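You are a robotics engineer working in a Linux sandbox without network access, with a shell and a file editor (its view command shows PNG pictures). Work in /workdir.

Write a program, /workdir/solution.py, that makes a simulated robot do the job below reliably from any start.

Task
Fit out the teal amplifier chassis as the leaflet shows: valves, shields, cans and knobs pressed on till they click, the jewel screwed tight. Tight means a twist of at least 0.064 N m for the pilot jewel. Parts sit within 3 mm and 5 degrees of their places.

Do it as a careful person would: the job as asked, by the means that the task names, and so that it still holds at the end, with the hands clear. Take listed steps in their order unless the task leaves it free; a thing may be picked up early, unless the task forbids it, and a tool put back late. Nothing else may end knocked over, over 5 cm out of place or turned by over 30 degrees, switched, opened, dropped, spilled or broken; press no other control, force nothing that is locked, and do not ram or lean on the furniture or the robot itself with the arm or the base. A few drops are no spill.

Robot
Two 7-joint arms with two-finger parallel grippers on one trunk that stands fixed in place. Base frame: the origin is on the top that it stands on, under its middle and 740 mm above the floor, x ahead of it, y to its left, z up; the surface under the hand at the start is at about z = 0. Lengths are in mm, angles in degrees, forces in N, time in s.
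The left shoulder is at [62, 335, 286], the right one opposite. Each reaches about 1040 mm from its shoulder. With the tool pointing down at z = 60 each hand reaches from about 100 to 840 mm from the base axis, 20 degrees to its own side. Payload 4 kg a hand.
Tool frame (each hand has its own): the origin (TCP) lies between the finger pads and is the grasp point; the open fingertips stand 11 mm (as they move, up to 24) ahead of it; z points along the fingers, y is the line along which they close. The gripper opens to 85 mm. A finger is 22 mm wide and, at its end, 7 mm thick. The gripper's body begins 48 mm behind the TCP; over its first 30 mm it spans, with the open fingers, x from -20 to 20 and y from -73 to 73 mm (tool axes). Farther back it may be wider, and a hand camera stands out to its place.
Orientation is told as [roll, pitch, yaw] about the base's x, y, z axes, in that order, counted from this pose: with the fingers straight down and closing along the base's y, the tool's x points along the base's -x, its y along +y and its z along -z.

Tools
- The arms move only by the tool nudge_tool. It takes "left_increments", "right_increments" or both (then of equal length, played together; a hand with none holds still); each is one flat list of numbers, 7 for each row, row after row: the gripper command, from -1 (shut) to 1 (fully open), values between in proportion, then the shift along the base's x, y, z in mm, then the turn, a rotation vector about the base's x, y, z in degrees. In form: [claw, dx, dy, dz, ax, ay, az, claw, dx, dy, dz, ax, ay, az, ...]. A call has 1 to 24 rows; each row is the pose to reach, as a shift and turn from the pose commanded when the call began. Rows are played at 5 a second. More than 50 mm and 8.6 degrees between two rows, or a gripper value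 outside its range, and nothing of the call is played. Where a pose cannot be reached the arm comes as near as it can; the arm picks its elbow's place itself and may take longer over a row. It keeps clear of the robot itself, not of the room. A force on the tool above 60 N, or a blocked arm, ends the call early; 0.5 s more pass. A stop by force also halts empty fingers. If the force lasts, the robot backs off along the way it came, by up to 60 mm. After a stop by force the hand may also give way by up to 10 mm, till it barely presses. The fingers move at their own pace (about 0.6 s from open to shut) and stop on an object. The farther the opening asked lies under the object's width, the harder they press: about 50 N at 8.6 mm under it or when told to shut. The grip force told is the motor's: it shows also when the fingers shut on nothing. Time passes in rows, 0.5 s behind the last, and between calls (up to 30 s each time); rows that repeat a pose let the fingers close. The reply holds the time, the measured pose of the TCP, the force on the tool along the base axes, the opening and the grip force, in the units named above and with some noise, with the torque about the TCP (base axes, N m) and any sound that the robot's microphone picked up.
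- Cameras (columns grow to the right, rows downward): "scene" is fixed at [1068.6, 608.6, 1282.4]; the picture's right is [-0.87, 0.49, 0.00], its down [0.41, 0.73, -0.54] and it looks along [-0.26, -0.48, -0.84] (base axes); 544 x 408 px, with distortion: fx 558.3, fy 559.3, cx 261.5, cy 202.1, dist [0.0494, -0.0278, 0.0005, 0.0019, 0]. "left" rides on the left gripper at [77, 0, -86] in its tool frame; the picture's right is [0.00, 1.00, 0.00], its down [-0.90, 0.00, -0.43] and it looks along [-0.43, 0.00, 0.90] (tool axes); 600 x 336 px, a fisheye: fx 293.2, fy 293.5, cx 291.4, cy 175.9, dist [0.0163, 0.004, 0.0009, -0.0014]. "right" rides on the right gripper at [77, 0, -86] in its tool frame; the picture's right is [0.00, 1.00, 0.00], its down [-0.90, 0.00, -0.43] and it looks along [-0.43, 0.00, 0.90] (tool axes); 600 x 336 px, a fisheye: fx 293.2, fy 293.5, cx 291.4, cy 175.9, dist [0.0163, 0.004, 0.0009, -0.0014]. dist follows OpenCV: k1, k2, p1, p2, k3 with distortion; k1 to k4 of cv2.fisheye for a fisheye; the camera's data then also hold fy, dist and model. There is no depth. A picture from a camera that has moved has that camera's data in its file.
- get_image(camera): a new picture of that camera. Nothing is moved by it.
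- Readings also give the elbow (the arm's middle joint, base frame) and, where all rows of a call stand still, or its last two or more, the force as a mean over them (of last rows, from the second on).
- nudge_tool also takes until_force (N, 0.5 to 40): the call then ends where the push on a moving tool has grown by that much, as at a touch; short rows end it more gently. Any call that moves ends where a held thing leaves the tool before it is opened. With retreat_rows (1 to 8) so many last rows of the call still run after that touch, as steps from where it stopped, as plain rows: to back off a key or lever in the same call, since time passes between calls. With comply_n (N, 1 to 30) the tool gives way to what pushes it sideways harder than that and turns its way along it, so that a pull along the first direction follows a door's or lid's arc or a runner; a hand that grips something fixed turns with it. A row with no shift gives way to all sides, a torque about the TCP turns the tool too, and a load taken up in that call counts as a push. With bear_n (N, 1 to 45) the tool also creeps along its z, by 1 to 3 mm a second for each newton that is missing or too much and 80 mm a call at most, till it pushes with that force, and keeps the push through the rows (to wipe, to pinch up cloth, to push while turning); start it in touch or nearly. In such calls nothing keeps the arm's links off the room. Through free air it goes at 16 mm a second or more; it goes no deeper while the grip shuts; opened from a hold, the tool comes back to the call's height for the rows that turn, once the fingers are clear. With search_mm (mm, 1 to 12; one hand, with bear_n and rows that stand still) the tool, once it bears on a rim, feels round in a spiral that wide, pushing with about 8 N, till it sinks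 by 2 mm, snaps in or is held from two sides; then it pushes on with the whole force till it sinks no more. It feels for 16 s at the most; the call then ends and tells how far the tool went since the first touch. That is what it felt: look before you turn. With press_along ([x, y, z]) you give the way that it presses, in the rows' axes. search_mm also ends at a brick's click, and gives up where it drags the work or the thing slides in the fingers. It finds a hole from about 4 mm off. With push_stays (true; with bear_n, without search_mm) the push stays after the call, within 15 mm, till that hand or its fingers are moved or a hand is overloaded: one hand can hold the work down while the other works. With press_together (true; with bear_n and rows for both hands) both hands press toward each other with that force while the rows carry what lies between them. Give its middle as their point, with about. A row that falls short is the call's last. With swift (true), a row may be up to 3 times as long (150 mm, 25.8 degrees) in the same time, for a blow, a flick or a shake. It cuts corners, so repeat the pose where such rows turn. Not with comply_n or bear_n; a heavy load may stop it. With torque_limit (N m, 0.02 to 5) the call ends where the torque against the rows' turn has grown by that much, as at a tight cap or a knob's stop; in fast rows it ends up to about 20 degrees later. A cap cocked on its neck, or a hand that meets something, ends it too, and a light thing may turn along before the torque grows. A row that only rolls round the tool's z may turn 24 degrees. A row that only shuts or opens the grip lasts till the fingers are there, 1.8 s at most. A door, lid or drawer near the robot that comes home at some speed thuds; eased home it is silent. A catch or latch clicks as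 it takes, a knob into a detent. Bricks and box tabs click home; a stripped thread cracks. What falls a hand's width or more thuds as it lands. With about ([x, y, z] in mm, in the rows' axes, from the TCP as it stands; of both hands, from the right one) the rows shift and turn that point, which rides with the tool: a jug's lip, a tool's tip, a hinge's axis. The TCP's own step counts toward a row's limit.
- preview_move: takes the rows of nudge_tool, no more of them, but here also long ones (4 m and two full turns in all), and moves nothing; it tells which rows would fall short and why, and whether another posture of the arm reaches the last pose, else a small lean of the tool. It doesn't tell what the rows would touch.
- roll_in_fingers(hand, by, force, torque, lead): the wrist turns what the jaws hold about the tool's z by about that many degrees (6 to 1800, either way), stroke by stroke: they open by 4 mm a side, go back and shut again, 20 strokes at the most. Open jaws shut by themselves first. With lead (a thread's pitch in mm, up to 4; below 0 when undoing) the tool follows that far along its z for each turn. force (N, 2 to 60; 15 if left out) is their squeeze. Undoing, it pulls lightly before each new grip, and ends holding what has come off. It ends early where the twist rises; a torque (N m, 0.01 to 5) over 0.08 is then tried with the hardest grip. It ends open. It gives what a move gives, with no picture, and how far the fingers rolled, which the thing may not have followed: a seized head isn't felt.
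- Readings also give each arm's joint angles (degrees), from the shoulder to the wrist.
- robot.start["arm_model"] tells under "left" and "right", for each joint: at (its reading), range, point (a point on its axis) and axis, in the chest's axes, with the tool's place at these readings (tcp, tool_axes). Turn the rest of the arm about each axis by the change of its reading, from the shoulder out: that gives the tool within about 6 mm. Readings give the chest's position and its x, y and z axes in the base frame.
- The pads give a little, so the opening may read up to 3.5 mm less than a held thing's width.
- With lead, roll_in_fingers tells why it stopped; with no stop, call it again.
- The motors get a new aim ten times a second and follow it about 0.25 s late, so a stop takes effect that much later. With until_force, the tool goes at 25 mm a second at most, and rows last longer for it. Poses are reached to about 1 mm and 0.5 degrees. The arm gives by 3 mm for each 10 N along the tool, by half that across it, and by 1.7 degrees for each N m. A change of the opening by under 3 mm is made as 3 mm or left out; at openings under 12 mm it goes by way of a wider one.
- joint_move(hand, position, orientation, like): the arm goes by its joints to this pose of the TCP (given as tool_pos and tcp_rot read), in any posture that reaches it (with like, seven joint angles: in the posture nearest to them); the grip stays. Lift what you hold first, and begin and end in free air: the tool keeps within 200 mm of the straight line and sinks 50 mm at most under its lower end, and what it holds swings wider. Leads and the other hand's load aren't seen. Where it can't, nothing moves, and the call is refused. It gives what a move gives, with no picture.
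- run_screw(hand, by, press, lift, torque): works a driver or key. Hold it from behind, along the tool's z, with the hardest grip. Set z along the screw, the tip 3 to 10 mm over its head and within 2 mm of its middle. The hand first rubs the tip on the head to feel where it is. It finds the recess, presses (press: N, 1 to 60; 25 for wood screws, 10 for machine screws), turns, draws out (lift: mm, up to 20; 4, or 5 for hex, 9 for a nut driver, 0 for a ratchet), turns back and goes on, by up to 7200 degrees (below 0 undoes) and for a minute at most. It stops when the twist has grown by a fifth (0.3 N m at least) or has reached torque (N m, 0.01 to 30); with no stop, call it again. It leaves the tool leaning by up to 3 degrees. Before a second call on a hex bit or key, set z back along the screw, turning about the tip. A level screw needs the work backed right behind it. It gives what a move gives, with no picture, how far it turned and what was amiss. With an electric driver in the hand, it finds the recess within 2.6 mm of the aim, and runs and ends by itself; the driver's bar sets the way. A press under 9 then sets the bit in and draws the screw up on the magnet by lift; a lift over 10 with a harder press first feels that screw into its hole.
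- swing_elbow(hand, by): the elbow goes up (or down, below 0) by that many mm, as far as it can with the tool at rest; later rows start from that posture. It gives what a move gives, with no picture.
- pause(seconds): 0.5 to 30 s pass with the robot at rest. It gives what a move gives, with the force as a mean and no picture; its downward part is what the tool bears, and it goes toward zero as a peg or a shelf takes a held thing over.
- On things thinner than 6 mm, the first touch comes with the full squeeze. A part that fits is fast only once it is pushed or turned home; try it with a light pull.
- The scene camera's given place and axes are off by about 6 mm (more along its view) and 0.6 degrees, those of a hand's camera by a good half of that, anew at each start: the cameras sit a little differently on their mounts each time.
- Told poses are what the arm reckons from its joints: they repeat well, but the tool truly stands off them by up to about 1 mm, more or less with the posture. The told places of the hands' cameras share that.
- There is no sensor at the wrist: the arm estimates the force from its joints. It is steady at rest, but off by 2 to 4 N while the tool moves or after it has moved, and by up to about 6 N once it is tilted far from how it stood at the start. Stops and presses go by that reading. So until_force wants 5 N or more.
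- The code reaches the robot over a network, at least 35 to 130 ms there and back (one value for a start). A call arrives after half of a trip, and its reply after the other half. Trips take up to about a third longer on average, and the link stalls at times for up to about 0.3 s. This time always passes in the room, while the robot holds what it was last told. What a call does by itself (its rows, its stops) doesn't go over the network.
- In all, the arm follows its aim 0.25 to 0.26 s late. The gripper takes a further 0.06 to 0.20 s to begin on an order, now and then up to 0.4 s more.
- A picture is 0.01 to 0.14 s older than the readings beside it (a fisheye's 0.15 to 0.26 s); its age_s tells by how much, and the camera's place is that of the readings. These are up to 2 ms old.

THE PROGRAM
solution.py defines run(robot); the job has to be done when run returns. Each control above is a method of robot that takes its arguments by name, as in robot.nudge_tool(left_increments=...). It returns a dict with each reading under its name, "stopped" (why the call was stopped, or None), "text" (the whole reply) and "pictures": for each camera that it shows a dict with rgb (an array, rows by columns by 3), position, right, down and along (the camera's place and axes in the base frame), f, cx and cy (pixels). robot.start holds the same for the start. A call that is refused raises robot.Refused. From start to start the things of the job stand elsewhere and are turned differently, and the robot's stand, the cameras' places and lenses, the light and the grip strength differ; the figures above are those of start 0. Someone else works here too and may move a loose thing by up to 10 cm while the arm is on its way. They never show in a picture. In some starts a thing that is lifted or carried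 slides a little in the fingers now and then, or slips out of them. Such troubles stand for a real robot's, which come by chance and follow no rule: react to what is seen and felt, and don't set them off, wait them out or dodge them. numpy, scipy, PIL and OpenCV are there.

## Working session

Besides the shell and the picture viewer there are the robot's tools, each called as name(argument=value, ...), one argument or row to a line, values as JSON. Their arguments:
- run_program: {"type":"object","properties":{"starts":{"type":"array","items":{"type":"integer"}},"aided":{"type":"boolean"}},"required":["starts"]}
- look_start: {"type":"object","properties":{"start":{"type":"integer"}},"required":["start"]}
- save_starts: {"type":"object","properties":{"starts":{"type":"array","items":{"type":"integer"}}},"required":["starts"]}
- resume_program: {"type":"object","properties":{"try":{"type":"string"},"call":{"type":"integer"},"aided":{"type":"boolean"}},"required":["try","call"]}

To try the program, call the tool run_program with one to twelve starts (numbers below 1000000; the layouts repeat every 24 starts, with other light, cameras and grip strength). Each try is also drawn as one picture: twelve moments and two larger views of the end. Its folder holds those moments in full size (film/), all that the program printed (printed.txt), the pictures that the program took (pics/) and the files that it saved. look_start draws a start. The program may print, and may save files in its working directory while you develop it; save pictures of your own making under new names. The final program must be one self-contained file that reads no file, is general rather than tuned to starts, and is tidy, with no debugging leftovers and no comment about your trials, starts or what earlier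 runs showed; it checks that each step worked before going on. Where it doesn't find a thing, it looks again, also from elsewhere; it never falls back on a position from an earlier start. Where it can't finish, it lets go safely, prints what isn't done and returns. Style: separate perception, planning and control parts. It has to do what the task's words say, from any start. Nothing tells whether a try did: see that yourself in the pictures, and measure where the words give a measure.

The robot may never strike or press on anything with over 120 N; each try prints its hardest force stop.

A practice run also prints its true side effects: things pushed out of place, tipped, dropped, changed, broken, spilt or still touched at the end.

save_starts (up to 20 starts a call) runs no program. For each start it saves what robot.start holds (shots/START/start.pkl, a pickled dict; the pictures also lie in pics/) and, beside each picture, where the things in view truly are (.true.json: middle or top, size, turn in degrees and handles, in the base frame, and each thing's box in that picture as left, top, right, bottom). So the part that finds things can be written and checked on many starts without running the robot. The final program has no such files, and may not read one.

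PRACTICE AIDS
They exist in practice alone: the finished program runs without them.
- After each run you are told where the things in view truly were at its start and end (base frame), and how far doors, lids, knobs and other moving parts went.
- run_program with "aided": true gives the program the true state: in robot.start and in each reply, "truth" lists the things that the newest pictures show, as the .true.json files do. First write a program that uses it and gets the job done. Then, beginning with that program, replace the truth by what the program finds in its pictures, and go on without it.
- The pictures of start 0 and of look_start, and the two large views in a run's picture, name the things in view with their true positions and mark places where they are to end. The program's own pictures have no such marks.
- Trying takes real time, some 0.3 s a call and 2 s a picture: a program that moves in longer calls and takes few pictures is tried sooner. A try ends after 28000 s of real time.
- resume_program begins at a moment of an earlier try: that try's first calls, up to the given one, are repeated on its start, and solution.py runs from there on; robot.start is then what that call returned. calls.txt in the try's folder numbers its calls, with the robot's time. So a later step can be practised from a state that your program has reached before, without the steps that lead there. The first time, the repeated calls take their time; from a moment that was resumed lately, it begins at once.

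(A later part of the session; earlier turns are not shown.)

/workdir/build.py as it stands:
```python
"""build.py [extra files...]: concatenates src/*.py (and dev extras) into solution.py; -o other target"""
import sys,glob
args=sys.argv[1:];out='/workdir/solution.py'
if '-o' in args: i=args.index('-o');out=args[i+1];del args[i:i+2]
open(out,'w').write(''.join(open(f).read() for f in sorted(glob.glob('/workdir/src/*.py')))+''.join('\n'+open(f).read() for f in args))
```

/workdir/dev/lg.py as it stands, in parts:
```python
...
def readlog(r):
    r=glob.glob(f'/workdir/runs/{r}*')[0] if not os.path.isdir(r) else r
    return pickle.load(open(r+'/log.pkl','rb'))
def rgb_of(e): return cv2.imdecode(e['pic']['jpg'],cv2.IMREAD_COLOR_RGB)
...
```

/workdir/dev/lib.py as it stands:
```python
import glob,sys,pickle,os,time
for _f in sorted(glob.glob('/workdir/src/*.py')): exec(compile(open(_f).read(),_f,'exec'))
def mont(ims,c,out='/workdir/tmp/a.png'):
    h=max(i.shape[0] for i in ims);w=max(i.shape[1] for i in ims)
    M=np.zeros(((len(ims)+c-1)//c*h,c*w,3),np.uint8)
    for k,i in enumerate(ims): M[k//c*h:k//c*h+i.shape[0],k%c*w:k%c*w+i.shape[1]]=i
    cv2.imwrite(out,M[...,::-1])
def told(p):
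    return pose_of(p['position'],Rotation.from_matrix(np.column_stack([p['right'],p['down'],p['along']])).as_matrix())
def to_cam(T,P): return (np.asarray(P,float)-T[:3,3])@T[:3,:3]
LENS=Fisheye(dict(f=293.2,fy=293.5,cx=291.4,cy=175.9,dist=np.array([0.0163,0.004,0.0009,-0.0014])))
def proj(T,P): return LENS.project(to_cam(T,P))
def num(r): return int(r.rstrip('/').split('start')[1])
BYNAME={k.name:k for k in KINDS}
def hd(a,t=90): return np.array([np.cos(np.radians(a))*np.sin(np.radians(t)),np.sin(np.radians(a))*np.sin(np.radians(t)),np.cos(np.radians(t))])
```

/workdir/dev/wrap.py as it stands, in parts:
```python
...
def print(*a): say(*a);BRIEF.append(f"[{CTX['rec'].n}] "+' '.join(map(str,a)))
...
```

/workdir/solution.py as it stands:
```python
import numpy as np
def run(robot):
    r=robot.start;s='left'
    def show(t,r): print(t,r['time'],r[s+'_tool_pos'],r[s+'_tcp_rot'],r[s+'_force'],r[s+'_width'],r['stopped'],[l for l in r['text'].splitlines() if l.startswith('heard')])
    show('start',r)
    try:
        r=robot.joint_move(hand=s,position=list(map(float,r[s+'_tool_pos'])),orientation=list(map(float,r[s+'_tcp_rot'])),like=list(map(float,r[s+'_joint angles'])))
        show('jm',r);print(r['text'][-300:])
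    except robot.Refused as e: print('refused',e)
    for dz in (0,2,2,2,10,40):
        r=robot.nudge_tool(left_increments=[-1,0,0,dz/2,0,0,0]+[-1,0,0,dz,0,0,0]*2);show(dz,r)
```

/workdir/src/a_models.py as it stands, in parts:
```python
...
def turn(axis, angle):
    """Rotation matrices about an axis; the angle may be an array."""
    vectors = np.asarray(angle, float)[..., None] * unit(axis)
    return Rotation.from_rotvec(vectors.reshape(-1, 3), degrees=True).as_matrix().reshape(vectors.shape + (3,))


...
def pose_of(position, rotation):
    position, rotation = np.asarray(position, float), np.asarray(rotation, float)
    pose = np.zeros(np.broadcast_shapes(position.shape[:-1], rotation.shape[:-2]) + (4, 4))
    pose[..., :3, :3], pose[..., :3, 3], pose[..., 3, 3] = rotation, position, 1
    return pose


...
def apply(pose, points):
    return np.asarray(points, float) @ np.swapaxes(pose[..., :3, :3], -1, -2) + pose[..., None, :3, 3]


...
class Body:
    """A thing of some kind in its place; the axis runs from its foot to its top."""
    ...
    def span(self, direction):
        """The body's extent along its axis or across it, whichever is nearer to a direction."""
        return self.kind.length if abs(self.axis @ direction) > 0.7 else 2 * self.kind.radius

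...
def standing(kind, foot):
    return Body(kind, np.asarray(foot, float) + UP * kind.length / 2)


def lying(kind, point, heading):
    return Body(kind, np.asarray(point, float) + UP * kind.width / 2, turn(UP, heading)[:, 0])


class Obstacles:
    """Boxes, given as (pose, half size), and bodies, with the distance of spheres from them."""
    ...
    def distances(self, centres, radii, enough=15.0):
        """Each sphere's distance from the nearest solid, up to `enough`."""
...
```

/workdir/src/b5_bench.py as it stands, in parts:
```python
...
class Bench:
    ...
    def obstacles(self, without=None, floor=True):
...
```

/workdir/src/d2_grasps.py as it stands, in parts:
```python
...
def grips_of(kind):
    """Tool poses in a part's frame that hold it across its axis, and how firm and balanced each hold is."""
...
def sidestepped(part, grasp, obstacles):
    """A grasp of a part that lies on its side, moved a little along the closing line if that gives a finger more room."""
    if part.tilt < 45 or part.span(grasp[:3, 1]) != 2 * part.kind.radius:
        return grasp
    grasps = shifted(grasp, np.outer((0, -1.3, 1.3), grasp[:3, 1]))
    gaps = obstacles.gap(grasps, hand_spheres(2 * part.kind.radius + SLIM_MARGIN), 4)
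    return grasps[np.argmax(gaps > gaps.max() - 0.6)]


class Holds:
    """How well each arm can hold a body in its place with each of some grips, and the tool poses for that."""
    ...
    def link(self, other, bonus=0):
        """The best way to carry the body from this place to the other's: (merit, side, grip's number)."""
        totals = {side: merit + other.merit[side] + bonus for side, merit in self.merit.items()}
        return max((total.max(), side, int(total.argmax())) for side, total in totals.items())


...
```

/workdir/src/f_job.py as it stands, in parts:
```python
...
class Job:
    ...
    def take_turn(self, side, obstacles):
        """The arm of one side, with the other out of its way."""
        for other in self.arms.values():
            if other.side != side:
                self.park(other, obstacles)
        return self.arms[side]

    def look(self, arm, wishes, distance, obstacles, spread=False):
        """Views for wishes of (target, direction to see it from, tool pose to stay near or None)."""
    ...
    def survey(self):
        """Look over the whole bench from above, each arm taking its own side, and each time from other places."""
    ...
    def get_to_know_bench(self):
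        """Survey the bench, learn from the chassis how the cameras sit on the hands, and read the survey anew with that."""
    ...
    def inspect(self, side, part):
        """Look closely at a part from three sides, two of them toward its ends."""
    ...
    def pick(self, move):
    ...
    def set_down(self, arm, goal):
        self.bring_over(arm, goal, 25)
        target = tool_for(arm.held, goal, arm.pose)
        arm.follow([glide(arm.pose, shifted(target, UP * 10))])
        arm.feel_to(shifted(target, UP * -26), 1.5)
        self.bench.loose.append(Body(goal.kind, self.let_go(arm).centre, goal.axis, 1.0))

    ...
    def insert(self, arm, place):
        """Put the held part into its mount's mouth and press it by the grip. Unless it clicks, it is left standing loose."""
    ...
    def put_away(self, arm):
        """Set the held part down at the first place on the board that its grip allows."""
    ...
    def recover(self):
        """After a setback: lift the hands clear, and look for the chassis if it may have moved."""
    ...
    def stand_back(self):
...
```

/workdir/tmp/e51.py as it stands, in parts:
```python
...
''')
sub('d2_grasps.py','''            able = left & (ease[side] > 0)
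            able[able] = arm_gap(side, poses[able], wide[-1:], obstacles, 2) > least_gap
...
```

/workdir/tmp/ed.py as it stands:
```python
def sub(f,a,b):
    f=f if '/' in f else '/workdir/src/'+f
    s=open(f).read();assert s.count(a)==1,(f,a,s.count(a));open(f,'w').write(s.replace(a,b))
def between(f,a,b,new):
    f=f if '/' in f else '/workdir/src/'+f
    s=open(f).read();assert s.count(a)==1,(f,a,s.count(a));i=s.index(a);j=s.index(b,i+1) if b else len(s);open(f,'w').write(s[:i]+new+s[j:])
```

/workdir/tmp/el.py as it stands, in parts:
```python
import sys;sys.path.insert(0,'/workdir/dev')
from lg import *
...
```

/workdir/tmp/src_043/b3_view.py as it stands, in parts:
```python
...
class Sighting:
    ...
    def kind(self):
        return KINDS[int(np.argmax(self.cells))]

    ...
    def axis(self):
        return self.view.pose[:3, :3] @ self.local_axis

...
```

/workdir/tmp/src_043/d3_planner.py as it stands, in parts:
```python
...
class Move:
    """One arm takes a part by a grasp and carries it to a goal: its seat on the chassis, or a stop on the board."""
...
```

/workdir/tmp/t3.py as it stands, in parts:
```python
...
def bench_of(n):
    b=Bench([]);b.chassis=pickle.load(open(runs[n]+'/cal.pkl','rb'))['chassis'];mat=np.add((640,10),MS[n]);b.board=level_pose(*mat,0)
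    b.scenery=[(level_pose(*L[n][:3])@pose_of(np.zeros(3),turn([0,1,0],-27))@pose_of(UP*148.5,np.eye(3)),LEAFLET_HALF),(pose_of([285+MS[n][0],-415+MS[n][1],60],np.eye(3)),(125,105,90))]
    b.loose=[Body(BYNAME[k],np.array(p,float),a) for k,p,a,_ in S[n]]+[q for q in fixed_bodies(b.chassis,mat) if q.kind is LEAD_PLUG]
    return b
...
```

```bash
cd /workdir && python3 - <<'E'
import sys;sys.path.insert(0,'tmp')
from ed import *
sub('d2_grasps.py',"if part.tilt < 45 or part.span(grasp[:3, 1]) != 2 * part.kind.radius:","if max(abs(part.axis[2]), abs(part.axis @ grasp[:3, 1])) > 0.7:")
E
grep  "knob" runs/043_start100/trace.txt | cut -c1-190; grep "knob" runs/033_start76/trace.txt | cut -c1-190; cd dev; cat label.py; cat train.py
```

```text
[721 t1436] PICK right control knob [766.0, -257.0, 22.0] err [0.3, -0.7, -0.0] tilt 0/0 sure 3.5 lean 15 grip 15 merit 12.7 -> SEAT
[756 t1500] PICK left control knob [649.0, 406.0, 10.0] err [-1.5, 0.6, -0.0] tilt 0/0 sure 3.3 lean 0 grip 0 merit 12.5 -> SEAT
[787 t1554] PICK left control knob [580.0, 438.0, 18.0] err [-1.4, -1.6, 5.7] tilt 19/169 sure 2.6 lean 19 grip 0 merit 9.8 -> ('UP', [669.0, 235.0, 22.0])
[807 t1591] PICK left control knob [672.0, 247.0, 28.0] err [-0.2, 1.8, 6.2] tilt 20/180 sure 3.5 lean 5 grip 15 merit 9.8 -> ('UP', [699.0, 160.0, 22.0])
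[826 t1626] PICK left control knob [697.0, 154.0, 27.0] err [-0.9, 0.2, 5.0] tilt 10/180 sure 3.6 lean 5 grip 15 merit 9.5 -> ('UP', [730.0, 101.0, 22.0])
[847 t1670] PICK left control knob [729.0, 98.0, 26.0] err [-1.2, 0.1, 3.6] tilt 17/180 sure 3.6 lean 5 grip 15 merit 9.0 -> ('UP', [745.0, 71.0, 22.0])
[877 t1736] PICK right control knob [815.0, -309.0, 14.0] err [-1.1, -0.0, -1.2] tilt 26/33 sure 3.3 lean 19 grip 45 merit 8.7 -> ('UP', [715.0, -215.0, 22.0])
[900 t1779] PICK right control knob [714.0, -216.0, 22.0] err [-0.2, -0.1, -0.0] tilt 0/0 sure 3.5 lean 0 grip 0 merit 13.0 -> SEAT
[996 t1962] control knob: no part is at hand
[1060 t2096] control knob: no part is at hand
[1196 t2476] control knob: no part is at hand
[1263 t2616] control knob: no part is at hand
[1338 t2787] control knob: no part is at hand
[1411 t2951] control knob: no part is at hand
[1474 t3074] control knob: no part is at hand
[1546 t3223] control knob: no part is at hand
[1617 t3376] control knob: no part is at hand
[1684 t3514] control knob: no part is at hand
[1688 t3523] Not fitted: control knob
[1009 t1850] PICK right control knob [767.0, -257.0, 22.0] err [1.2, 0.2, 0.0] tilt 0/0 sure 3.7 lean 15 grip 15 merit 12.7 -> SEAT
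[1046 t1920] PICK left control knob [652.0, 403.0, 10.0] err [0.7, -1.7, -0.0] tilt 0/0 sure 3.7 lean 0 grip 0 merit 11.9 -> SEAT
[1087 t2001] PICK right control knob [817.0, -309.0, 13.0] err [1.0, 0.1, -1.6] tilt 22/31 sure 3.4 lean 23 grip 45 merit 8.6 -> ('UP', [701.0, -231.0, 22.0])
[1109 t2045] PICK right control knob [702.0, -234.0, 22.0] err [1.0, -0.1, -0.0] tilt 0/0 sure 3.8 lean 0 grip 0 merit 13.0 -> SEAT
[1145 t2122] PICK left control knob [581.0, 436.0, 17.0] err [0.4, -3.8, 5.2] tilt 94/169 sure 0.2 lean 34 grip 60 merit 6.5 -> ('UP', [656.0, 204.0, 22.0])
[1167 t2165] PICK left control knob [655.0, 195.0, 24.0] err [1.0, -1.4, -0.0] tilt 90/93 sure 0.2 lean 0 grip 90 merit 4.9 -> ('LIE', [671.0, 159.0, 24.0])
[1191 t2212] PICK left control knob [672.0, 157.0, 24.0] err [0.1, -0.5, -0.0] tilt 90/93 sure 1.3 lean 30 grip 60 merit 5.4 -> ('UP', [686.0, 144.0, 22.0])
[1213 t2256] PICK left control knob [687.0, 144.0, 22.0] err [1.2, -1.1, 0.0] tilt 0/0 sure 3.7 lean 0 grip 0 merit 13.0 -> SEAT
"""renders id maps for pictures from a scene of Bodies"""
from lib import *
RAYS=LENS.rays(np.stack(np.meshgrid(np.arange(600.),np.arange(336.)),-1))
LEAF,CLOTH=len(KINDS)+1,len(KINDS)+2
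CLOTHP=pickle.load(open('/workdir/tmp/cloth.pkl','rb'))
SOCKET_WALL={BIG_SOCKET:Kind('w',(((0,16.5),(11.9,16.5)),)),SMALL_SOCKET:Kind('w',(((0,11.2),(7.9,11.2)),))}
def cast(body,d):
    """depth of rays d from the origin on a body given in the camera frame"""
    a=body.axis;o=-body.at(0);oh=o@a;dh=d@a;op=o-oh*a;dp=d-dh[:,None]*a
    A0=dot(dp,dp);B0=dp@op;C0=op@op;best=np.full(len(d),np.inf)
    with np.errstate(all='ignore'):
        for piece in body.kind.pieces:
            for h,r in(piece[0],piece[-1]):
                t=(h-oh)/dh;ok=(t>0)&(A0*t*t+2*B0*t+C0<r*r);best=np.where(ok&(t<best),t,best)
            for (h0,r0),(h1,r1) in zip(piece,piece[1:]):
                k=(r1-r0)/(h1-h0);R=r0+k*(oh-h0);A=A0-(k*dh)**2;B=B0-R*k*dh;C=C0-R*R;s=np.sqrt(B*B-A*C)
                for t in((-B-s)/A,(-B+s)/A):
                    h=oh+t*dh;ok=(t>0)&(h>=h0)&(h<=h1);best=np.where(ok&(t<best),t,best)
    return best
def cast_box(pose,half,d):
    o=-pose[:3,3]@pose[:3,:3];e=(d@pose[:3,:3]).astype('f4')
    with np.errstate(all='ignore'):
        a=(np.float32(-np.array(half)-o))/e;b=np.float32(np.array(half)-o)/e
    lo=np.minimum(a,b).max(-1);hi=np.maximum(a,b).min(-1);return np.where((lo<hi)&(lo>0),lo,np.inf)
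def fixed_bodies(chassis,mat):
    B=[m.moved(chassis) for m in MOUNTS.values()]
    for x in(-115,-40):
        for y in(-335,-260,260,335): B.append(standing(BIG_RING if y<0 or (x,y)==(-115,260) else SMALL_RING,[mat[0]+x,mat[1]+y,12]))
    for x,ys in((481,(474,446,409,381)),(821,(480,452)),(820,(-432,-460))):
        B+=[Body(LEAD_PLUG,np.array([x-39.5+mat[0]-640,y+mat[1]-10,7.3]),np.array([1.,0,0])) for y in ys]
    return B
def local_frame(d):
    return Rotation.from_rotvec(unit(np.cross(UP,d))*np.arccos(d[2])).as_matrix()
def render(T,rgb,bodies,chassis,mat,leaf,fingers,unsure=()):
    inv=np.linalg.inv(T);ids=np.zeros((336,600),'u1');depth=np.full((336,600),np.inf)
    for m,h in list(CHASSIS_BOXES[:1])+[(m,(h[0],11,h[2])) for m,h in CHASSIS_BOXES[1:]]+[((m[0],m[1],m[2]-1),(h[0]-5,21,h[2]-5)) for m,h in CHASSIS_BOXES[1:]]:
        depth=np.minimum(depth,cast_box(inv@chassis@pose_of(m,np.eye(3)),h,RAYS))
    depth=np.minimum(depth,cast_box(inv@pose_of([*mat,5.5],np.eye(3)),(158,379,6),RAYS))
    table=[[0]*8,[LEAF]+[0]*7,[CLOTH]+[0]*7]
    L=inv@pose_of([leaf[0],leaf[1],0],turn(UP,leaf[2])@turn([0,1,0],-28))@pose_of([0,0,148.5],np.eye(3))
    t=cast_box(L,(.5,211,148.5),RAYS);m=t<depth;depth[m]=t[m];ids[m]=1
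    q=to_cam(T,CLOTHP+[mat[0]-640,mat[1]-10,0]);q=q[unit(q)[:,2]>.2]
    if len(q)>50:
        hull=np.zeros((336,600),'u1');cv2.fillConvexPoly(hull,cv2.convexHull(LENS.project(q).astype('i4')),1)
        dc=np.linalg.norm(q,axis=1).min()+30;k=int(293*22/dc)*2+1;K=cv2.getStructuringElement(2,(k,k))
        f=cv2.blur(rgb,(3,3)).astype('f4')+4;o=cv2.morphologyEx(((f[...,0]>1.7*f[...,1])&(f[...,0]>2.1*f[...,2])).astype('u1'),cv2.MORPH_CLOSE,np.ones((5,5)))
        big=cv2.dilate(hull,K)>0;m=big&((cv2.erode(hull,K)>0)|(o>0))&(dc<depth)
        ids[big&(ids==0)&((f.mean(-1)<45)|(cv2.dilate(m.astype('u1'),np.ones((5,5)))>0)|(hull>0))]=255;ids[m]=2;depth[m&(hull>0)]=dc+40
    walls=[Body(SOCKET_WALL[b.kind],b.centre-UP*(SOCKET_WALL[b.kind].length/2+.1)) for b in bodies if b.kind in SOCKET_WALL]
    for b0 in walls+list(bodies):
        b=b0.moved(inv);dist=np.linalg.norm(b.centre);d=b.centre/dist;R=np.hypot(b.kind.length/2,b.kind.radius)
        if d[2]<.1 or dist<R: continue
        c=LENS.project(b.centre);w=np.arcsin(R/dist)*293*1.35+2
        x0,x1,y0,y1=int(max(c[0]-w,0)),int(min(c[0]+w+1,600)),int(max(c[1]-w,0)),int(min(c[1]+w+1,336))
        if x0>=x1 or y0>=y1: continue
        t=cast(b,RAYS[y0:y1,x0:x1].reshape(-1,3)).reshape(y1-y0,x1-x0);m=t<depth[y0:y1,x0:x1]
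        if not m.any(): continue
        depth[y0:y1,x0:x1][m]=t[m]
        if b.kind.name=='w': ids[y0:y1,x0:x1][m]=0;continue
        if b0 in unsure: continue
        ids[y0:y1,x0:x1][m]=len(table);table.append([KINDS.index(b.kind)+1,*c,*(b.axis@local_frame(d)),dist,m.sum()])
    for b in unsure:
        q=to_cam(T,b.centre)
        if unit(q)[2]>.1: cv2.circle(ids,tuple(LENS.project(q).astype(int).tolist()),int(293*(np.hypot(b.kind.length/2,b.kind.radius)+5)/np.linalg.norm(q)),255,-1)
    ids[fingers]=255
    return ids,np.array(table,'f4')
PAL=np.array([[0,0,0],[255,0,0],[255,0,255],[0,255,255],[255,255,255],[0,80,255],[255,255,0],[255,120,120],[0,255,0],[150,255,0],[255,160,0],[200,0,255],[0,200,120],[120,120,255],[255,0,120],[120,200,255],[255,200,200]],'u1')
def show(rgb,ids,table,s=1):
    im=cv2.resize(rgb,None,fx=s,fy=s,interpolation=cv2.INTER_CUBIC);I=cv2.resize(ids,None,fx=s,fy=s,interpolation=cv2.INTER_NEAREST_EXACT)
    e=(I!=cv2.erode(I,np.ones((3,3))))&(I>0);cls=np.zeros(256,int);cls[:len(table)]=table[:,0]
    im[e]=np.where((I[e]==255)[:,None],128,PAL[cls[I[e]]]);return im
"""train.py out.pkl steps [init.pkl] [lr] [threads] [qat]"""
from net import *
import pickle,sys,time,threading
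N=160;BATCH=16
def load(pattern='/workdir/data/*.pkl',skip=()):
    D=[];A=[];Wt=[]
    for f in sorted(glob.glob(pattern)):
        if any(f.endswith(s) for s in skip): continue
        for s in pickle.load(open(f,'rb')):
            t=s[2];ids=cv2.imdecode(s[1],0);cnt=np.bincount(ids.ravel(),minlength=256)
            for j in range(3,len(t)):
                k=int(t[j,0]);d=t[j,6]
                if d>520 or cnt[j]<40 or not(0<t[j,1]<600 and 0<t[j,2]<336): continue
                w=(1.5,1.2,1.2,1.5,.8,1,2.5,.15,.25,.25,.6,.08,.1,.08)[k-1]*min(1,(260/d)**2)
                if t.shape[1]>8: w*=t[j,8]
                A.append((len(D),j));Wt.append(w)
            D.append(s)
    return D,A,np.cumsum(Wt)/np.sum(Wt)
def sample(data,rng):
    D,A,cum=data;i,j=A[min(np.searchsorted(cum,rng.random()),len(A)-1)];jp,pn,t=D[i][:3];rgb=cv2.imdecode(jp,cv2.IMREAD_COLOR_RGB);ids=cv2.imdecode(pn,0)
    c=t[j,1:3]+0;s=min(np.exp(rng.uniform(np.log(.9),np.log(1.95)))*t[j,6]/293,rng.uniform(1.2,1.5))
    if rng.random()<.15: c=rng.uniform([30,30],[570,300]);s=rng.uniform(.7,1.4)
    c=c+rng.uniform(-42,42,2)/s;c=np.clip(c,[40/s,40/s],[600-40/s,336-40/s])
    a=rng.uniform(0,2*np.pi) if rng.random()<.7 else rng.integers(4)*np.pi/2
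    R=np.array([[np.cos(a),-np.sin(a)],[np.sin(a),np.cos(a)]])@np.diag([1,rng.choice([-1,1])])
    M=np.column_stack([R*s,(N-1)/2-s*R@c])
    if s<.8: rgb=cv2.GaussianBlur(rgb,(0,0),.35/s)
    im=cv2.warpAffine(rgb,M,(N,N),flags=cv2.INTER_LINEAR).astype('f4')/255
    I=cv2.warpAffine(ids,M,(N,N),flags=cv2.INTER_NEAREST,borderValue=255)
    if rng.random()<.25: im=cv2.GaussianBlur(im,(0,0),rng.uniform(.4,1.1))
    g=im.mean(-1,keepdims=True);im=np.maximum(g+(im-g)*np.float32(rng.uniform(.8,1.2)),0)
    im=im**np.float32(np.exp(rng.normal(0,.12)))*np.exp(rng.normal(0,.2)+rng.normal(0,.06,3)).astype('f4')
    if rng.random()<.3: im*=np.exp(cv2.resize(rng.normal(-.1,.3,(4,4)).astype('f4'),(N,N),interpolation=cv2.INTER_CUBIC))[...,None]
    if rng.random()<.3: im+=rng.standard_normal((N,N,3),'f4')*np.float32(rng.uniform(0,.02))
    im=(np.sqrt(np.clip(im,0,1))-np.float32(.6))*4
    cls=np.zeros(256,int);cls[:len(t)]=t[:,0];sub=np.stack([I[::2,::2],I[::2,1::2],I[1::2,::2],I[1::2,1::2]]).reshape(4,-1)
    valid=(sub!=255).all(0);C=cls[sub];top=sub.max(0);fg=np.flatnonzero(valid&(top>2)&((sub==top).sum(0)>=2));k=top[fg]
    px=np.column_stack([fg%(N//2),fg//(N//2)])*2+.5
    tgt=np.column_stack([t[k,5],(t[k,1:3]@M[:,:2].T+M[:,2]-px)/16,t[k,3:5]@R.T]).astype('f4')
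    ppm=s*293/np.maximum(t[:,6],1);wi=np.clip(ppm/.8,0,1)**2;area=np.bincount(k,minlength=len(t))
    wr=(wi[k]*np.minimum(12/np.sqrt(area[k]),2)).astype('f4')
    return im,C,valid,fg,tgt,wr,(cls[k]<=7)|(cls[k]==14)
def loss(o,C,valid,fg,tgt,wr,hasaxis):
    o=o.reshape(-1,o.shape[-1]);z=o[:,:NCLS]-o[:,:NCLS].max(1,keepdims=True);e=np.exp(z);S=e.sum(1,keepdims=True);p=e/S;n=np.arange(len(o))
    w=valid*np.where((C>14).any(0),np.float32(.3),np.float32(1));ce=((np.log(S[:,0])-z[n,C].mean(0))*w).sum()
    for c in C: p[n,c]-=.25
    d=np.zeros_like(o);d[:,:NCLS]=p*w[:,None];r=o[fg,NCLS:]-tgt
    no=np.sqrt((r[:,1:3]**2).sum(1)+.01);na=np.sqrt((r[:,[0,3,4]]**2).sum(1)+.25);g=np.empty_like(r)
    g[:,1:3]=r[:,1:3]/no[:,None]*1.0;g[:,[0,3,4]]=r[:,[0,3,4]]*(hasaxis/na)[:,None]*1.5;d[fg,NCLS:]=g*wr[:,None]
    return d/1000,np.array([ce/1000,(np.hypot(r[:,1],r[:,2])*wr).sum()*16,wr.sum(),(np.linalg.norm(r[:,[0,3,4]],axis=1)*wr*hasaxis).sum(),(wr*hasaxis).sum()])
def ns(g):
    x=g/(np.linalg.norm(g)+1e-12)
    for _ in range(5): a=x.T@x;x=3.4445*x+x@(-4.775*a+2.0315*a@a)
    return x
def steps_of(W): return [np.sqrt((w**2).mean())/(5 if 0<k<len(W)-4 else 24) for k,w in enumerate(W)]
def quant(W): return [(np.clip(np.round(w/q),-127,127)*q).astype('f4') for w,q in zip(W,steps_of(W))]
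if __name__=='__main__':
    a=sys.argv+[None]*6;out,steps=a[1],int(a[2]);W,B=pickle.load(open(a[3],'rb')) if a[3] and a[3]!='-' else init();LR=float(a[4] or .015);NT=int(a[5] or 2);QAT=float(a[6] or 0)
    data=load(skip=os.environ.get('SKIP','').split());print(len(data[0]),len(data[1]),flush=True)
    rngs=[np.random.default_rng() for _ in range(NT)];P=W+B;m=[p*0 for p in P];v=[p*0 for p in P];tot=0;t0=time.time();gn=None
    for it in range(1,steps+1):
        net=Net(quant(W) if it>steps*(1-QAT) else W,B);res=[None]*NT
        def work(q):
            G=net.grads();st=0
            for _ in range(BATCH//NT):
                s=sample(data,rngs[q]);keep=[];o=net.forward(s[0],keep);d,l=loss(o,*s[1:]);net.backward(keep,d.reshape(o.shape),G);st=st+l
            res[q]=(G,st)
        th=[threading.Thread(target=work,args=(q,)) for q in range(1,NT)];[t.start() for t in th];work(0);[t.join() for t in th]
        tot=tot+sum(r[1] for r in res);f=min(it/100,1,(1-(it-1)/steps)/.7+.01)
        G=[np.bincount(IDX[k].ravel(),sum(r[0][0][k] for r in res).ravel()).reshape(W[k].shape).astype('f4') for k in range(len(W))]+[sum(r[0][1][k] for r in res).reshape(-1,4).sum(1) for k in range(len(W))]
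        n=np.sqrt(sum((g**2).sum() for g in G));gn=n if gn is None else gn;clip=np.float32(min(1,2*gn/n));gn=.98*gn+.02*min(n,2*gn)
        for k,(p,g) in enumerate(zip(P,G)):
            g=g*clip
            if 0<k<len(W)-4:
                m[k]=.92*m[k]+g;u=ns((g+.92*m[k]).ravel()[IDX[k]].reshape(-1,p.shape[-1]*4))
                p*=np.float32(1-LR*f*.025);p-=np.float32(LR*f)*u.reshape(p.shape+(4,))[...,0]
            else:
                m[k]=.9*m[k]+.1*g;v[k]=.99*v[k]+.01*g*g;p-=(LR*f*.5*(m[k]/(1-.9**it))/(np.sqrt(v[k]/(1-.99**it))+1e-8)).astype('f4')
        if it%250==0 or it==steps or it==20:
            k=250 if it>20 else 20;print(it,int(time.time()-t0),'ce %.4f off %.2f axis %.3f'%(tot[0]/k/BATCH,tot[1]/tot[2],tot[3]/tot[4]),flush=True);tot=0
            pickle.dump((quant(W) if it==steps and QAT else W,B),open(out,'wb'))
```

```bash
cd /workdir/dev; cat > ../tmp/crop.py <<'E'
import sys;sys.path.insert(0,'/workdir/dev')
from lg import *
D=readlog(sys.argv[1]);name=sys.argv[2];lo,hi=map(float,sys.argv[3:5]);ims=[]
for e in D['log']:
    if 'pic' in e and ('inspect' in e['stack'] or len(sys.argv)>5):
        for t in e['r'].get('truth',[]):
            if t['name']==name and lo<=t['tilt']<=hi:
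                T=told(e['pic'])@e['mount'];d=np.linalg.norm(T[:3,3]-t['centre']);c=proj(T,np.array(t['centre'],float))
                if d<(270 if len(sys.argv)<6 else 480) and 30<c[0]<570 and 30<c[1]<300:
                    s=d/293*3;M=np.array([[s,0,75-s*c[0]],[0,s,75-s*c[1]]]);im=cv2.warpAffine(rgb_of(e),M,(150,150),flags=cv2.INTER_CUBIC)
                    cv2.putText(im,f"{e['n']} {t['tilt']}",(2,10),0,.4,(255,255,0),1);ims.append(im)
print(len(ims));mont(ims[::max(1,len(ims)//32)][:32],8)
E
python3 ../tmp/crop.py 043_start100 "control knob" 150 180
```

```text
55
```

View /workdir/tmp/a.png

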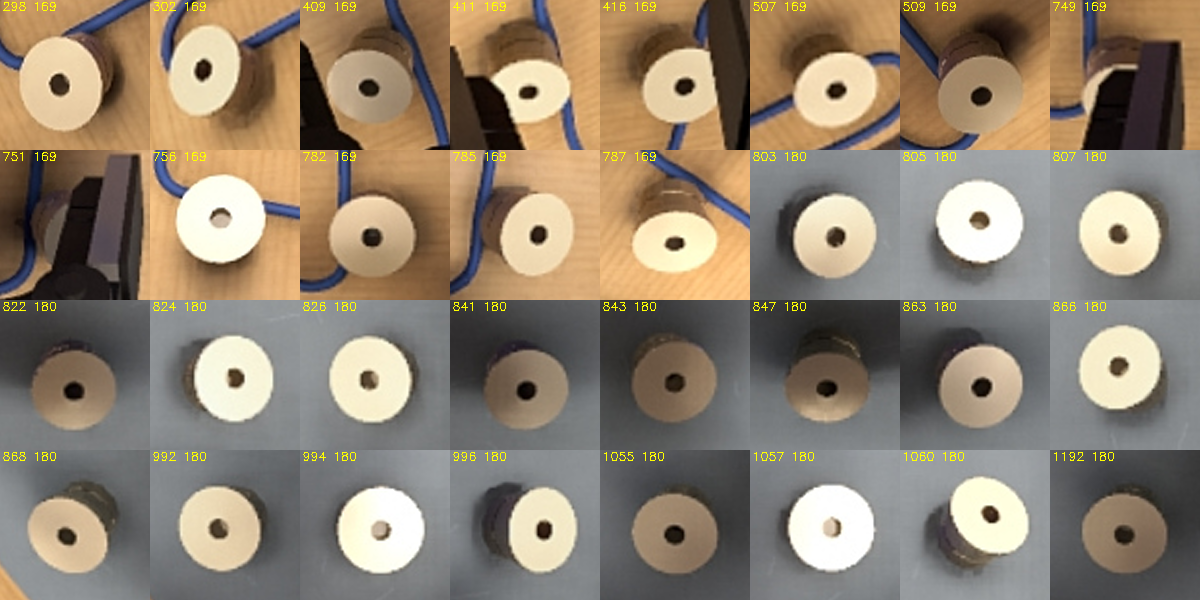

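```bash
cd /workdir && cat > dev/flip.py <<'E'
# ---- dev: puts parts in rare attitudes and takes pictures ----
def _spots(job,part,rng,room):
    b=job.bench;O=b.obstacles(part,floor=False)
    P=apply(b.board,np.column_stack([rng.uniform(-215,150,600),rng.uniform(-460,460,600),np.zeros(600)]))
    L=apply(np.linalg.inv(b.board),P);out=(abs(L[:,:2])-BOARD_HALF[:2]).max(1);P[:,2]=np.where(out<0,12,0)
    ok=(abs(out)>room)&(O.distances(P+6*UP,0,100)>room+4)&(np.linalg.norm(P-part.centre,axis=1)<330)
    table=rng.random()<.45;S=P[ok&((out>0)==table)][:4]
    return list(S)+list(P[ok][:2])
def _move(job,part,want,rng):
    O=job.bench.obstacles(part);k=part.kind;G,F=grips_of(k);here=Holds(part,G,O)
    ends=lambda s:[Body(k,p+UP*k.length/2,s*UP) for p in _spots(job,part,rng,k.radius+8)]
    lies=lambda:[lying(k,p,h+rng.uniform(-30,30)) for p in _spots(job,part,rng,k.length/2+8)[:3] for h in(0,90,180,270)]
    goals=[Holds(g,G,O) for g in(lies() if want==0 else ends(want))]
    c=[(*here.link(g,F),g) for g in goals];c=[q for q in c if q[0]>0]
    if c:
        m,s,g,H=c[0] if want else c[rng.integers(len(c))];return Move(m,s,part,here.poses[s][g],H.body,False),True
    if want==0: return None,False
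    best=[]
    for q in lies():
        H=Holds(q,G,O);m,s,g=here.link(H,F);best.append((min(m,max([H.link(t,F)[0] for t in goals],default=-np.inf)),s,g,q))
    m,s,g,q=max(best,key=lambda q:q[0],default=(-np.inf,0,0,0))
    return (Move(m,s,part,here.poses[s][g],q,False) if m>-np.inf else None),False
def orbit(job,side,c,rng,n):
    O=job.bench.obstacles();arm=job.take_turn(side,O);a=rng.uniform(0,360)
    for i in range(n):
        d=turn(UP,a+i*360/n)@turn([0,1,0],rng.uniform(5,50))@UP
        job.look(arm,[(c+rng.uniform(-45,45,3)*(1-UP),d,None)],rng.uniform(160,260),O)
Job.orbit=orbit
def run(robot):
    job=Job(robot);job.get_to_know_bench();rng=np.random.default_rng(int(abs(job.bench.chassis[0,3])*1000));done=[]
    for kind,want in[(KNOB,-1),(JEWEL,0),(KNOB,-1),(SHIELD,-1),(CAN,-1),(KNOB,0),(KNOB,-1),(JEWEL,0),(SHIELD,1)]:
        try:
            c=[p for p in job.bench.loose if p.kind is kind and(kind is JEWEL or all(np.linalg.norm(p.centre-q)>25 for q in done))]
            if not c: continue
            part=c[rng.integers(len(c))];side='left' if part.centre[1]>0 else 'right'
            for _ in range(3):
                job.inspected=[];job.inspect(side,part);c=[p for p in job.inspected if p.kind is kind]
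                if not c: break
                part=min(c,key=lambda p:np.linalg.norm(p.centre-part.centre));move,last=_move(job,part,want,rng)
                if not move: done.append(part.centre);print('no move',kind.name);break
                side=move.side;job.set_down(job.pick(move),move.goal);part=job.bench.loose[-1]
                if last:
                    done.append(part.centre)
                    if want==0: job.inspected=[];job.inspect(side,part)
                    job.orbit(side,part.centre,rng,7);break
        except Setback as e:
            print(kind.name,e)
            with contextlib.suppress(Setback):
                job.recover()
                for arm in job.arms.values():
                    if arm.held: job.put_away(arm)
    job.survey();job.stand_back()
E
python3 build.py dev/flip.py dev/wrap.py && cat tmp/mock.py | head -60
```

```text
from t3 import *
class Fake:
    class Refused(Exception): pass
    def __init__(s):
        s.T={k:pose_of((480,y,310),turn(UP,180)@TOOL_DOWN) for k,y in(('left',560),('right',-560))};s.w={k:85. for k in s.T};s.floor=-99;s.grip=0;s.rolled=0;s.n=0;s.click=99
        s.start=s.rep();s.start['arm_model']={k:dict(axis=[[0,0,1]]*7,tool_axes=np.eye(3)) for k in s.T}
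    def rep(s):
        r=dict(stopped=None,text='');s.n+=1
        for k,T in s.T.items():
            F=max(s.floor-T[2,3],0)*2;T=shifted(T,UP*F/2);P=Posture(k,T)
            if F>s.click: r['text']='heard: snap'
            r.update({k+'_tool_pos':T[:3,3],k+'_tcp_rot':Rotation.from_matrix(T[:3,:3]@TOOL_DOWN).as_euler('xyz',degrees=True),k+'_force':[0,0,F],k+'_width':max(s.w[k],s.grip),k+'_joint angles':[0]*6+[float(P.twist)],k+'_elbow':P.elbow})
        return r
    def nudge_tool(s,**k):
        for side in s.T:
            if side+'_increments' in k:
                row=k[side+'_increments'][-7:];T=s.T[side];s.T[side]=pose_of(T[:3,3]+row[1:4],Rotation.from_rotvec(row[4:],degrees=True).as_matrix()@T[:3,:3]);s.w[side]=(row[0]+1)*42.5
        return s.rep()
    def roll_in_fingers(s,**k):
        s.rolled+=k['by'];r=s.rep();r['fingers rolled']=k['by'];r['stopped']='torque asked' if s.rolled>1000 else None;return r
Arm.before_elbow_sinks=lambda s,p:p
for n in (0,2):
  for place in (LEAFLET_STEPS[3][0],LEAFLET_STEPS[4][0],LEAFLET_STEPS[4][1]):
    R=Fake();J=Job(R);b=bench_of(n);J.bench=b;J.planner=Planner(b);b.fitted=[p for st in LEAFLET_STEPS[:3] for p in st]+([] if place.kind is CAN else list(LEAFLET_STEPS[3]))
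    b.loose=[q for q in b.loose if q.kind is LEAD_PLUG];part=standing(place.kind,apply(b.board,[(0,250,12)])[0]);b.loose.append(part)
    m=J.planner.next_move(place,0,[]);arm=J.arms[m.side];R.T[m.side]=shifted(m.grasp,UP*100);R.grip=place.kind.width;arm.reply=R.rep();arm.opening=0;arm.held=centred_in_hand(part,m.grasp);b.loose.remove(part)
    J.line_up=lambda a,p:(J.travel(a,J.hold_over(a,b.seat(p),22),b.obstacles()),tool_for(a.held,b.seat(p),a.pose))[1]
    se=J.line_up(arm,place);R.floor=se[2,3]+place.rim
    try: J.find_mouth(arm,place)
    except Setback as e: print(n,place.kind.name,'rim:',e,R.n)
    b.tracker=Tracker([]);R.floor=se[2,3]+2;J.refit_chassis=lambda v:None;Arm.view=lambda *a,**k:None
    try:
        R.click=20 if n else 99;J.insert(arm,place);print('  inserted',place in b.fitted,R.n);R.floor=-99 if place.kind is JEWEL else R.floor+place.kind.length-15;R.grip=33 if place.kind is JEWEL else 0
        if place not in b.fitted: J.advance(place);print('  ok',place in b.fitted,R.n,R.rolled)
    except Setback as e: print('  ',e,R.n)
    R.floor=-99;arm.held=centred_in_hand(part,m.grasp);R.grip=place.kind.width;R.w[arm.side]=0;arm.reply=R.rep();J.check_held=lambda a,d:None;J.free_hand(arm);print('  freed',b.loose[-1].centre.round())
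    arm.pops.append((np.array([se,se]),hand_spheres(30)));p=J.next_place();print('  next',p.kind.name,p.xy,len(b.fitted),[q.kind.name for q in b.loose])
s=MouthSearch(LEAFLET_STEPS[2][0])
for i in range(12): p=s.next_spot(np.zeros(2),np.array([1,0]));s.dabs.append((p,p,8));print(p,end='')
```

```bash
cd /workdir/tmp && cat > tf.py <<'E'
from t3 import *
import contextlib
exec(open('/workdir/dev/flip.py').read())
class J: pass
for n in (0,9):
    job=J();job.bench=bench_of(n);rng=np.random.default_rng(n)
    for kind,want in[(KNOB,-1),(JEWEL,0),(SHIELD,-1),(CAN,-1),(SHIELD,1)]:
        part=[p for p in job.bench.loose if p.kind is kind][0];t=time.time();o=[]
        for _ in range(3):
            m,last=_move(job,part,want,rng)
            if not m: break
            job.bench.loose.remove(part);part=m.goal;job.bench.loose.append(part);o.append((m.side,round(m.merit),part.centre.round().tolist(),round(part.tilt)))
            if last: break
        print(n,kind.name,want,o,round(time.time()-t))
E
python3 tf.py
```

```text
0 control knob -1 [] 1
0 pilot jewel 0 [] 1
0 valve shield -1 [('left', 10, [398.0, 148.0, 31.0], 180)] 1
0 capacitor can -1 [('right', 7, [658.0, -358.0, 42.0], 180)] 1
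0 valve shield 1 [('left', 9, [598.0, 227.0, 43.0], 0)] 1
9 control knob -1 [('right', 6, [809.0, -212.0, 22.0], 180)] 0
9 pilot jewel 0 [] 1
9 valve shield -1 [('left', 6, [498.0, 198.0, 31.0], 180)] 1
9 capacitor can -1 [('right', 6, [756.0, -216.0, 42.0], 180)] 1
9 valve shield 1 [('left', 11, [620.0, 198.0, 26.0], 90), ('left', 10, [500.0, 340.0, 31.0], 0)] 2
```

```bash
cd /workdir/tmp && cat > tf2.py <<'E'
from t3 import *
import contextlib
exec(open('/workdir/dev/flip.py').read())
class J: pass
job=J();job.bench=bench_of(0);rng=np.random.default_rng(0)
for k in (JEWEL,KNOB):
  G,F=grips_of(k);lean=np.round(np.degrees(np.arctan2(G[:,0,2],-G[:,2,2])))
  spot=apply(job.bench.board,[(0,230,12)])[0];O=Obstacles([(pose_of((0,0,12-500),np.eye(3)),(2000,2000,500))])
  for nm,b in(('up',standing(k,spot)),('down',Body(k,spot+UP*k.length/2,-UP)),('lie180',lying(k,spot,180)),('lie0',lying(k,spot,0)),('lie90',lying(k,spot,90))):
    H=Holds(b,G,O);m=H.merit['left']+F/2
    print(k.name,nm,{int(l):round(m[lean==l].max(),1).item() for l in np.unique(lean) if m[lean==l].max()>-99})
  print([(p.centre.round(),round(p.tilt)) for p in job.bench.loose if p.kind is k])
E
python3 tf2.py
```

```text
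pilot jewel up {-60: 3.8, -45: 3.6, -30: 4.9, -15: 5.6, 0: 6.2, 15: 5.6, 30: 4.9, 45: 3.6}
pilot jewel down {-180: 6.3, -165: 6.2, -150: 5.8, -135: 5.3, 120: 4.5, 135: 5.3, 150: 5.8, 165: 6.2}
pilot jewel lie180 {-105: 3.1, -90: 5.0, -75: 6.1, 75: 6.2, 90: 6.4, 105: 6.3, 120: 4.8}
pilot jewel lie0 {-105: 6.1, -90: 6.4, -75: 6.3, -60: 5.0, 75: 3.1, 90: 5.0, 105: 6.1}
pilot jewel lie90 {-150: 3.2, -135: 5.3, -120: 5.9, -105: 6.3, -90: 6.4, -75: 6.3, -60: 5.9, -45: 5.4, 30: 3.9, 45: 5.4, 60: 5.9, 75: 6.3, 90: 6.4, 105: 6.3, 120: 5.9, 135: 5.3}
[(array([ 616., -262.,   23.]), 0)]
control knob up {-60: 4.4, -45: 5.3, -30: 5.8, -15: 6.2, 0: 6.4, 15: 6.2, 30: 5.8, 45: 5.3}
control knob down {-180: 6.3, -165: 5.8, -150: 5.3, -135: 4.9, 120: 4.0, 135: 4.9, 150: 5.3, 165: 5.8}
control knob lie180 {-105: 3.4, -90: 5.0, -75: 6.2, 75: 6.2, 90: 6.5, 105: 6.3, 120: 4.9}
control knob lie0 {-105: 6.2, -90: 6.5, -75: 6.3, -60: 4.9, 75: 3.4, 90: 5.0, 105: 6.1}
control knob lie90 {-150: 3.9, -135: 5.2, -120: 6.0, -105: 6.3, -90: 6.5, -75: 6.3, -60: 6.0, -45: 5.3, 30: 4.4, 45: 5.3, 60: 6.0, 75: 6.3, 90: 6.5, 105: 6.3, 120: 6.0, 135: 5.2}
[(array([ 749., -433.,   16.]), 40), (array([ 727., -292.,   22.]), 0), (array([497., 266.,  22.]), 0), (array([691., 371.,  12.]), 93)]
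```

```bash
cd /workdir/tmp && sed -i 's/h+rng.uniform(-30,30)) for p in _spots(job,part,rng,k.length\/2+8)\[:3\] for h in(0,90,180,270)/h+rng.uniform(-15,15)) for p in _spots(job,part,rng,k.length\/2+14)[::2] for h in(0,60,90,120,180,240,270,300)/; s/if q\[0\]>0\]/if q[0]>-3]/' ../dev/flip.py && sed -i 's/if p.kind is kind\]\[0\];t/if p.kind is kind][-2 if kind is KNOB else 0];t/' tf.py && python3 tf.py
```

```text
0 control knob -1 [] 2
0 pilot jewel 0 [('right', 4, [596.0, -271.0, 24.0], 90)] 1
0 valve shield -1 [('left', 10, [393.0, 167.0, 31.0], 180)] 1
0 capacitor can -1 [('right', 7, [710.0, -348.0, 42.0], 180)] 1
0 valve shield 1 [('left', 9, [580.0, 185.0, 43.0], 0)] 1
9 control knob -1 [('left', 4, [499.0, 354.0, 12.0], 90), ('left', 4, [697.0, 405.0, 22.0], 180)] 2
9 pilot jewel 0 [('right', 7, [775.0, -193.0, 24.0], 90)] 1
9 valve shield -1 [('left', 6, [823.0, 392.0, 43.0], 180)] 1
9 capacitor can -1 [('right', 6, [516.0, -373.0, 30.0], 180)] 1
9 valve shield 1 [('left', 11, [747.0, 259.0, 26.0], 90), ('left', 11, [802.0, 255.0, 43.0], 0)] 2
```

```bash
cd /workdir && python3 build.py dev/flip.py dev/wrap.py && python3 -c "import solution"
```

```text
(no output)
```

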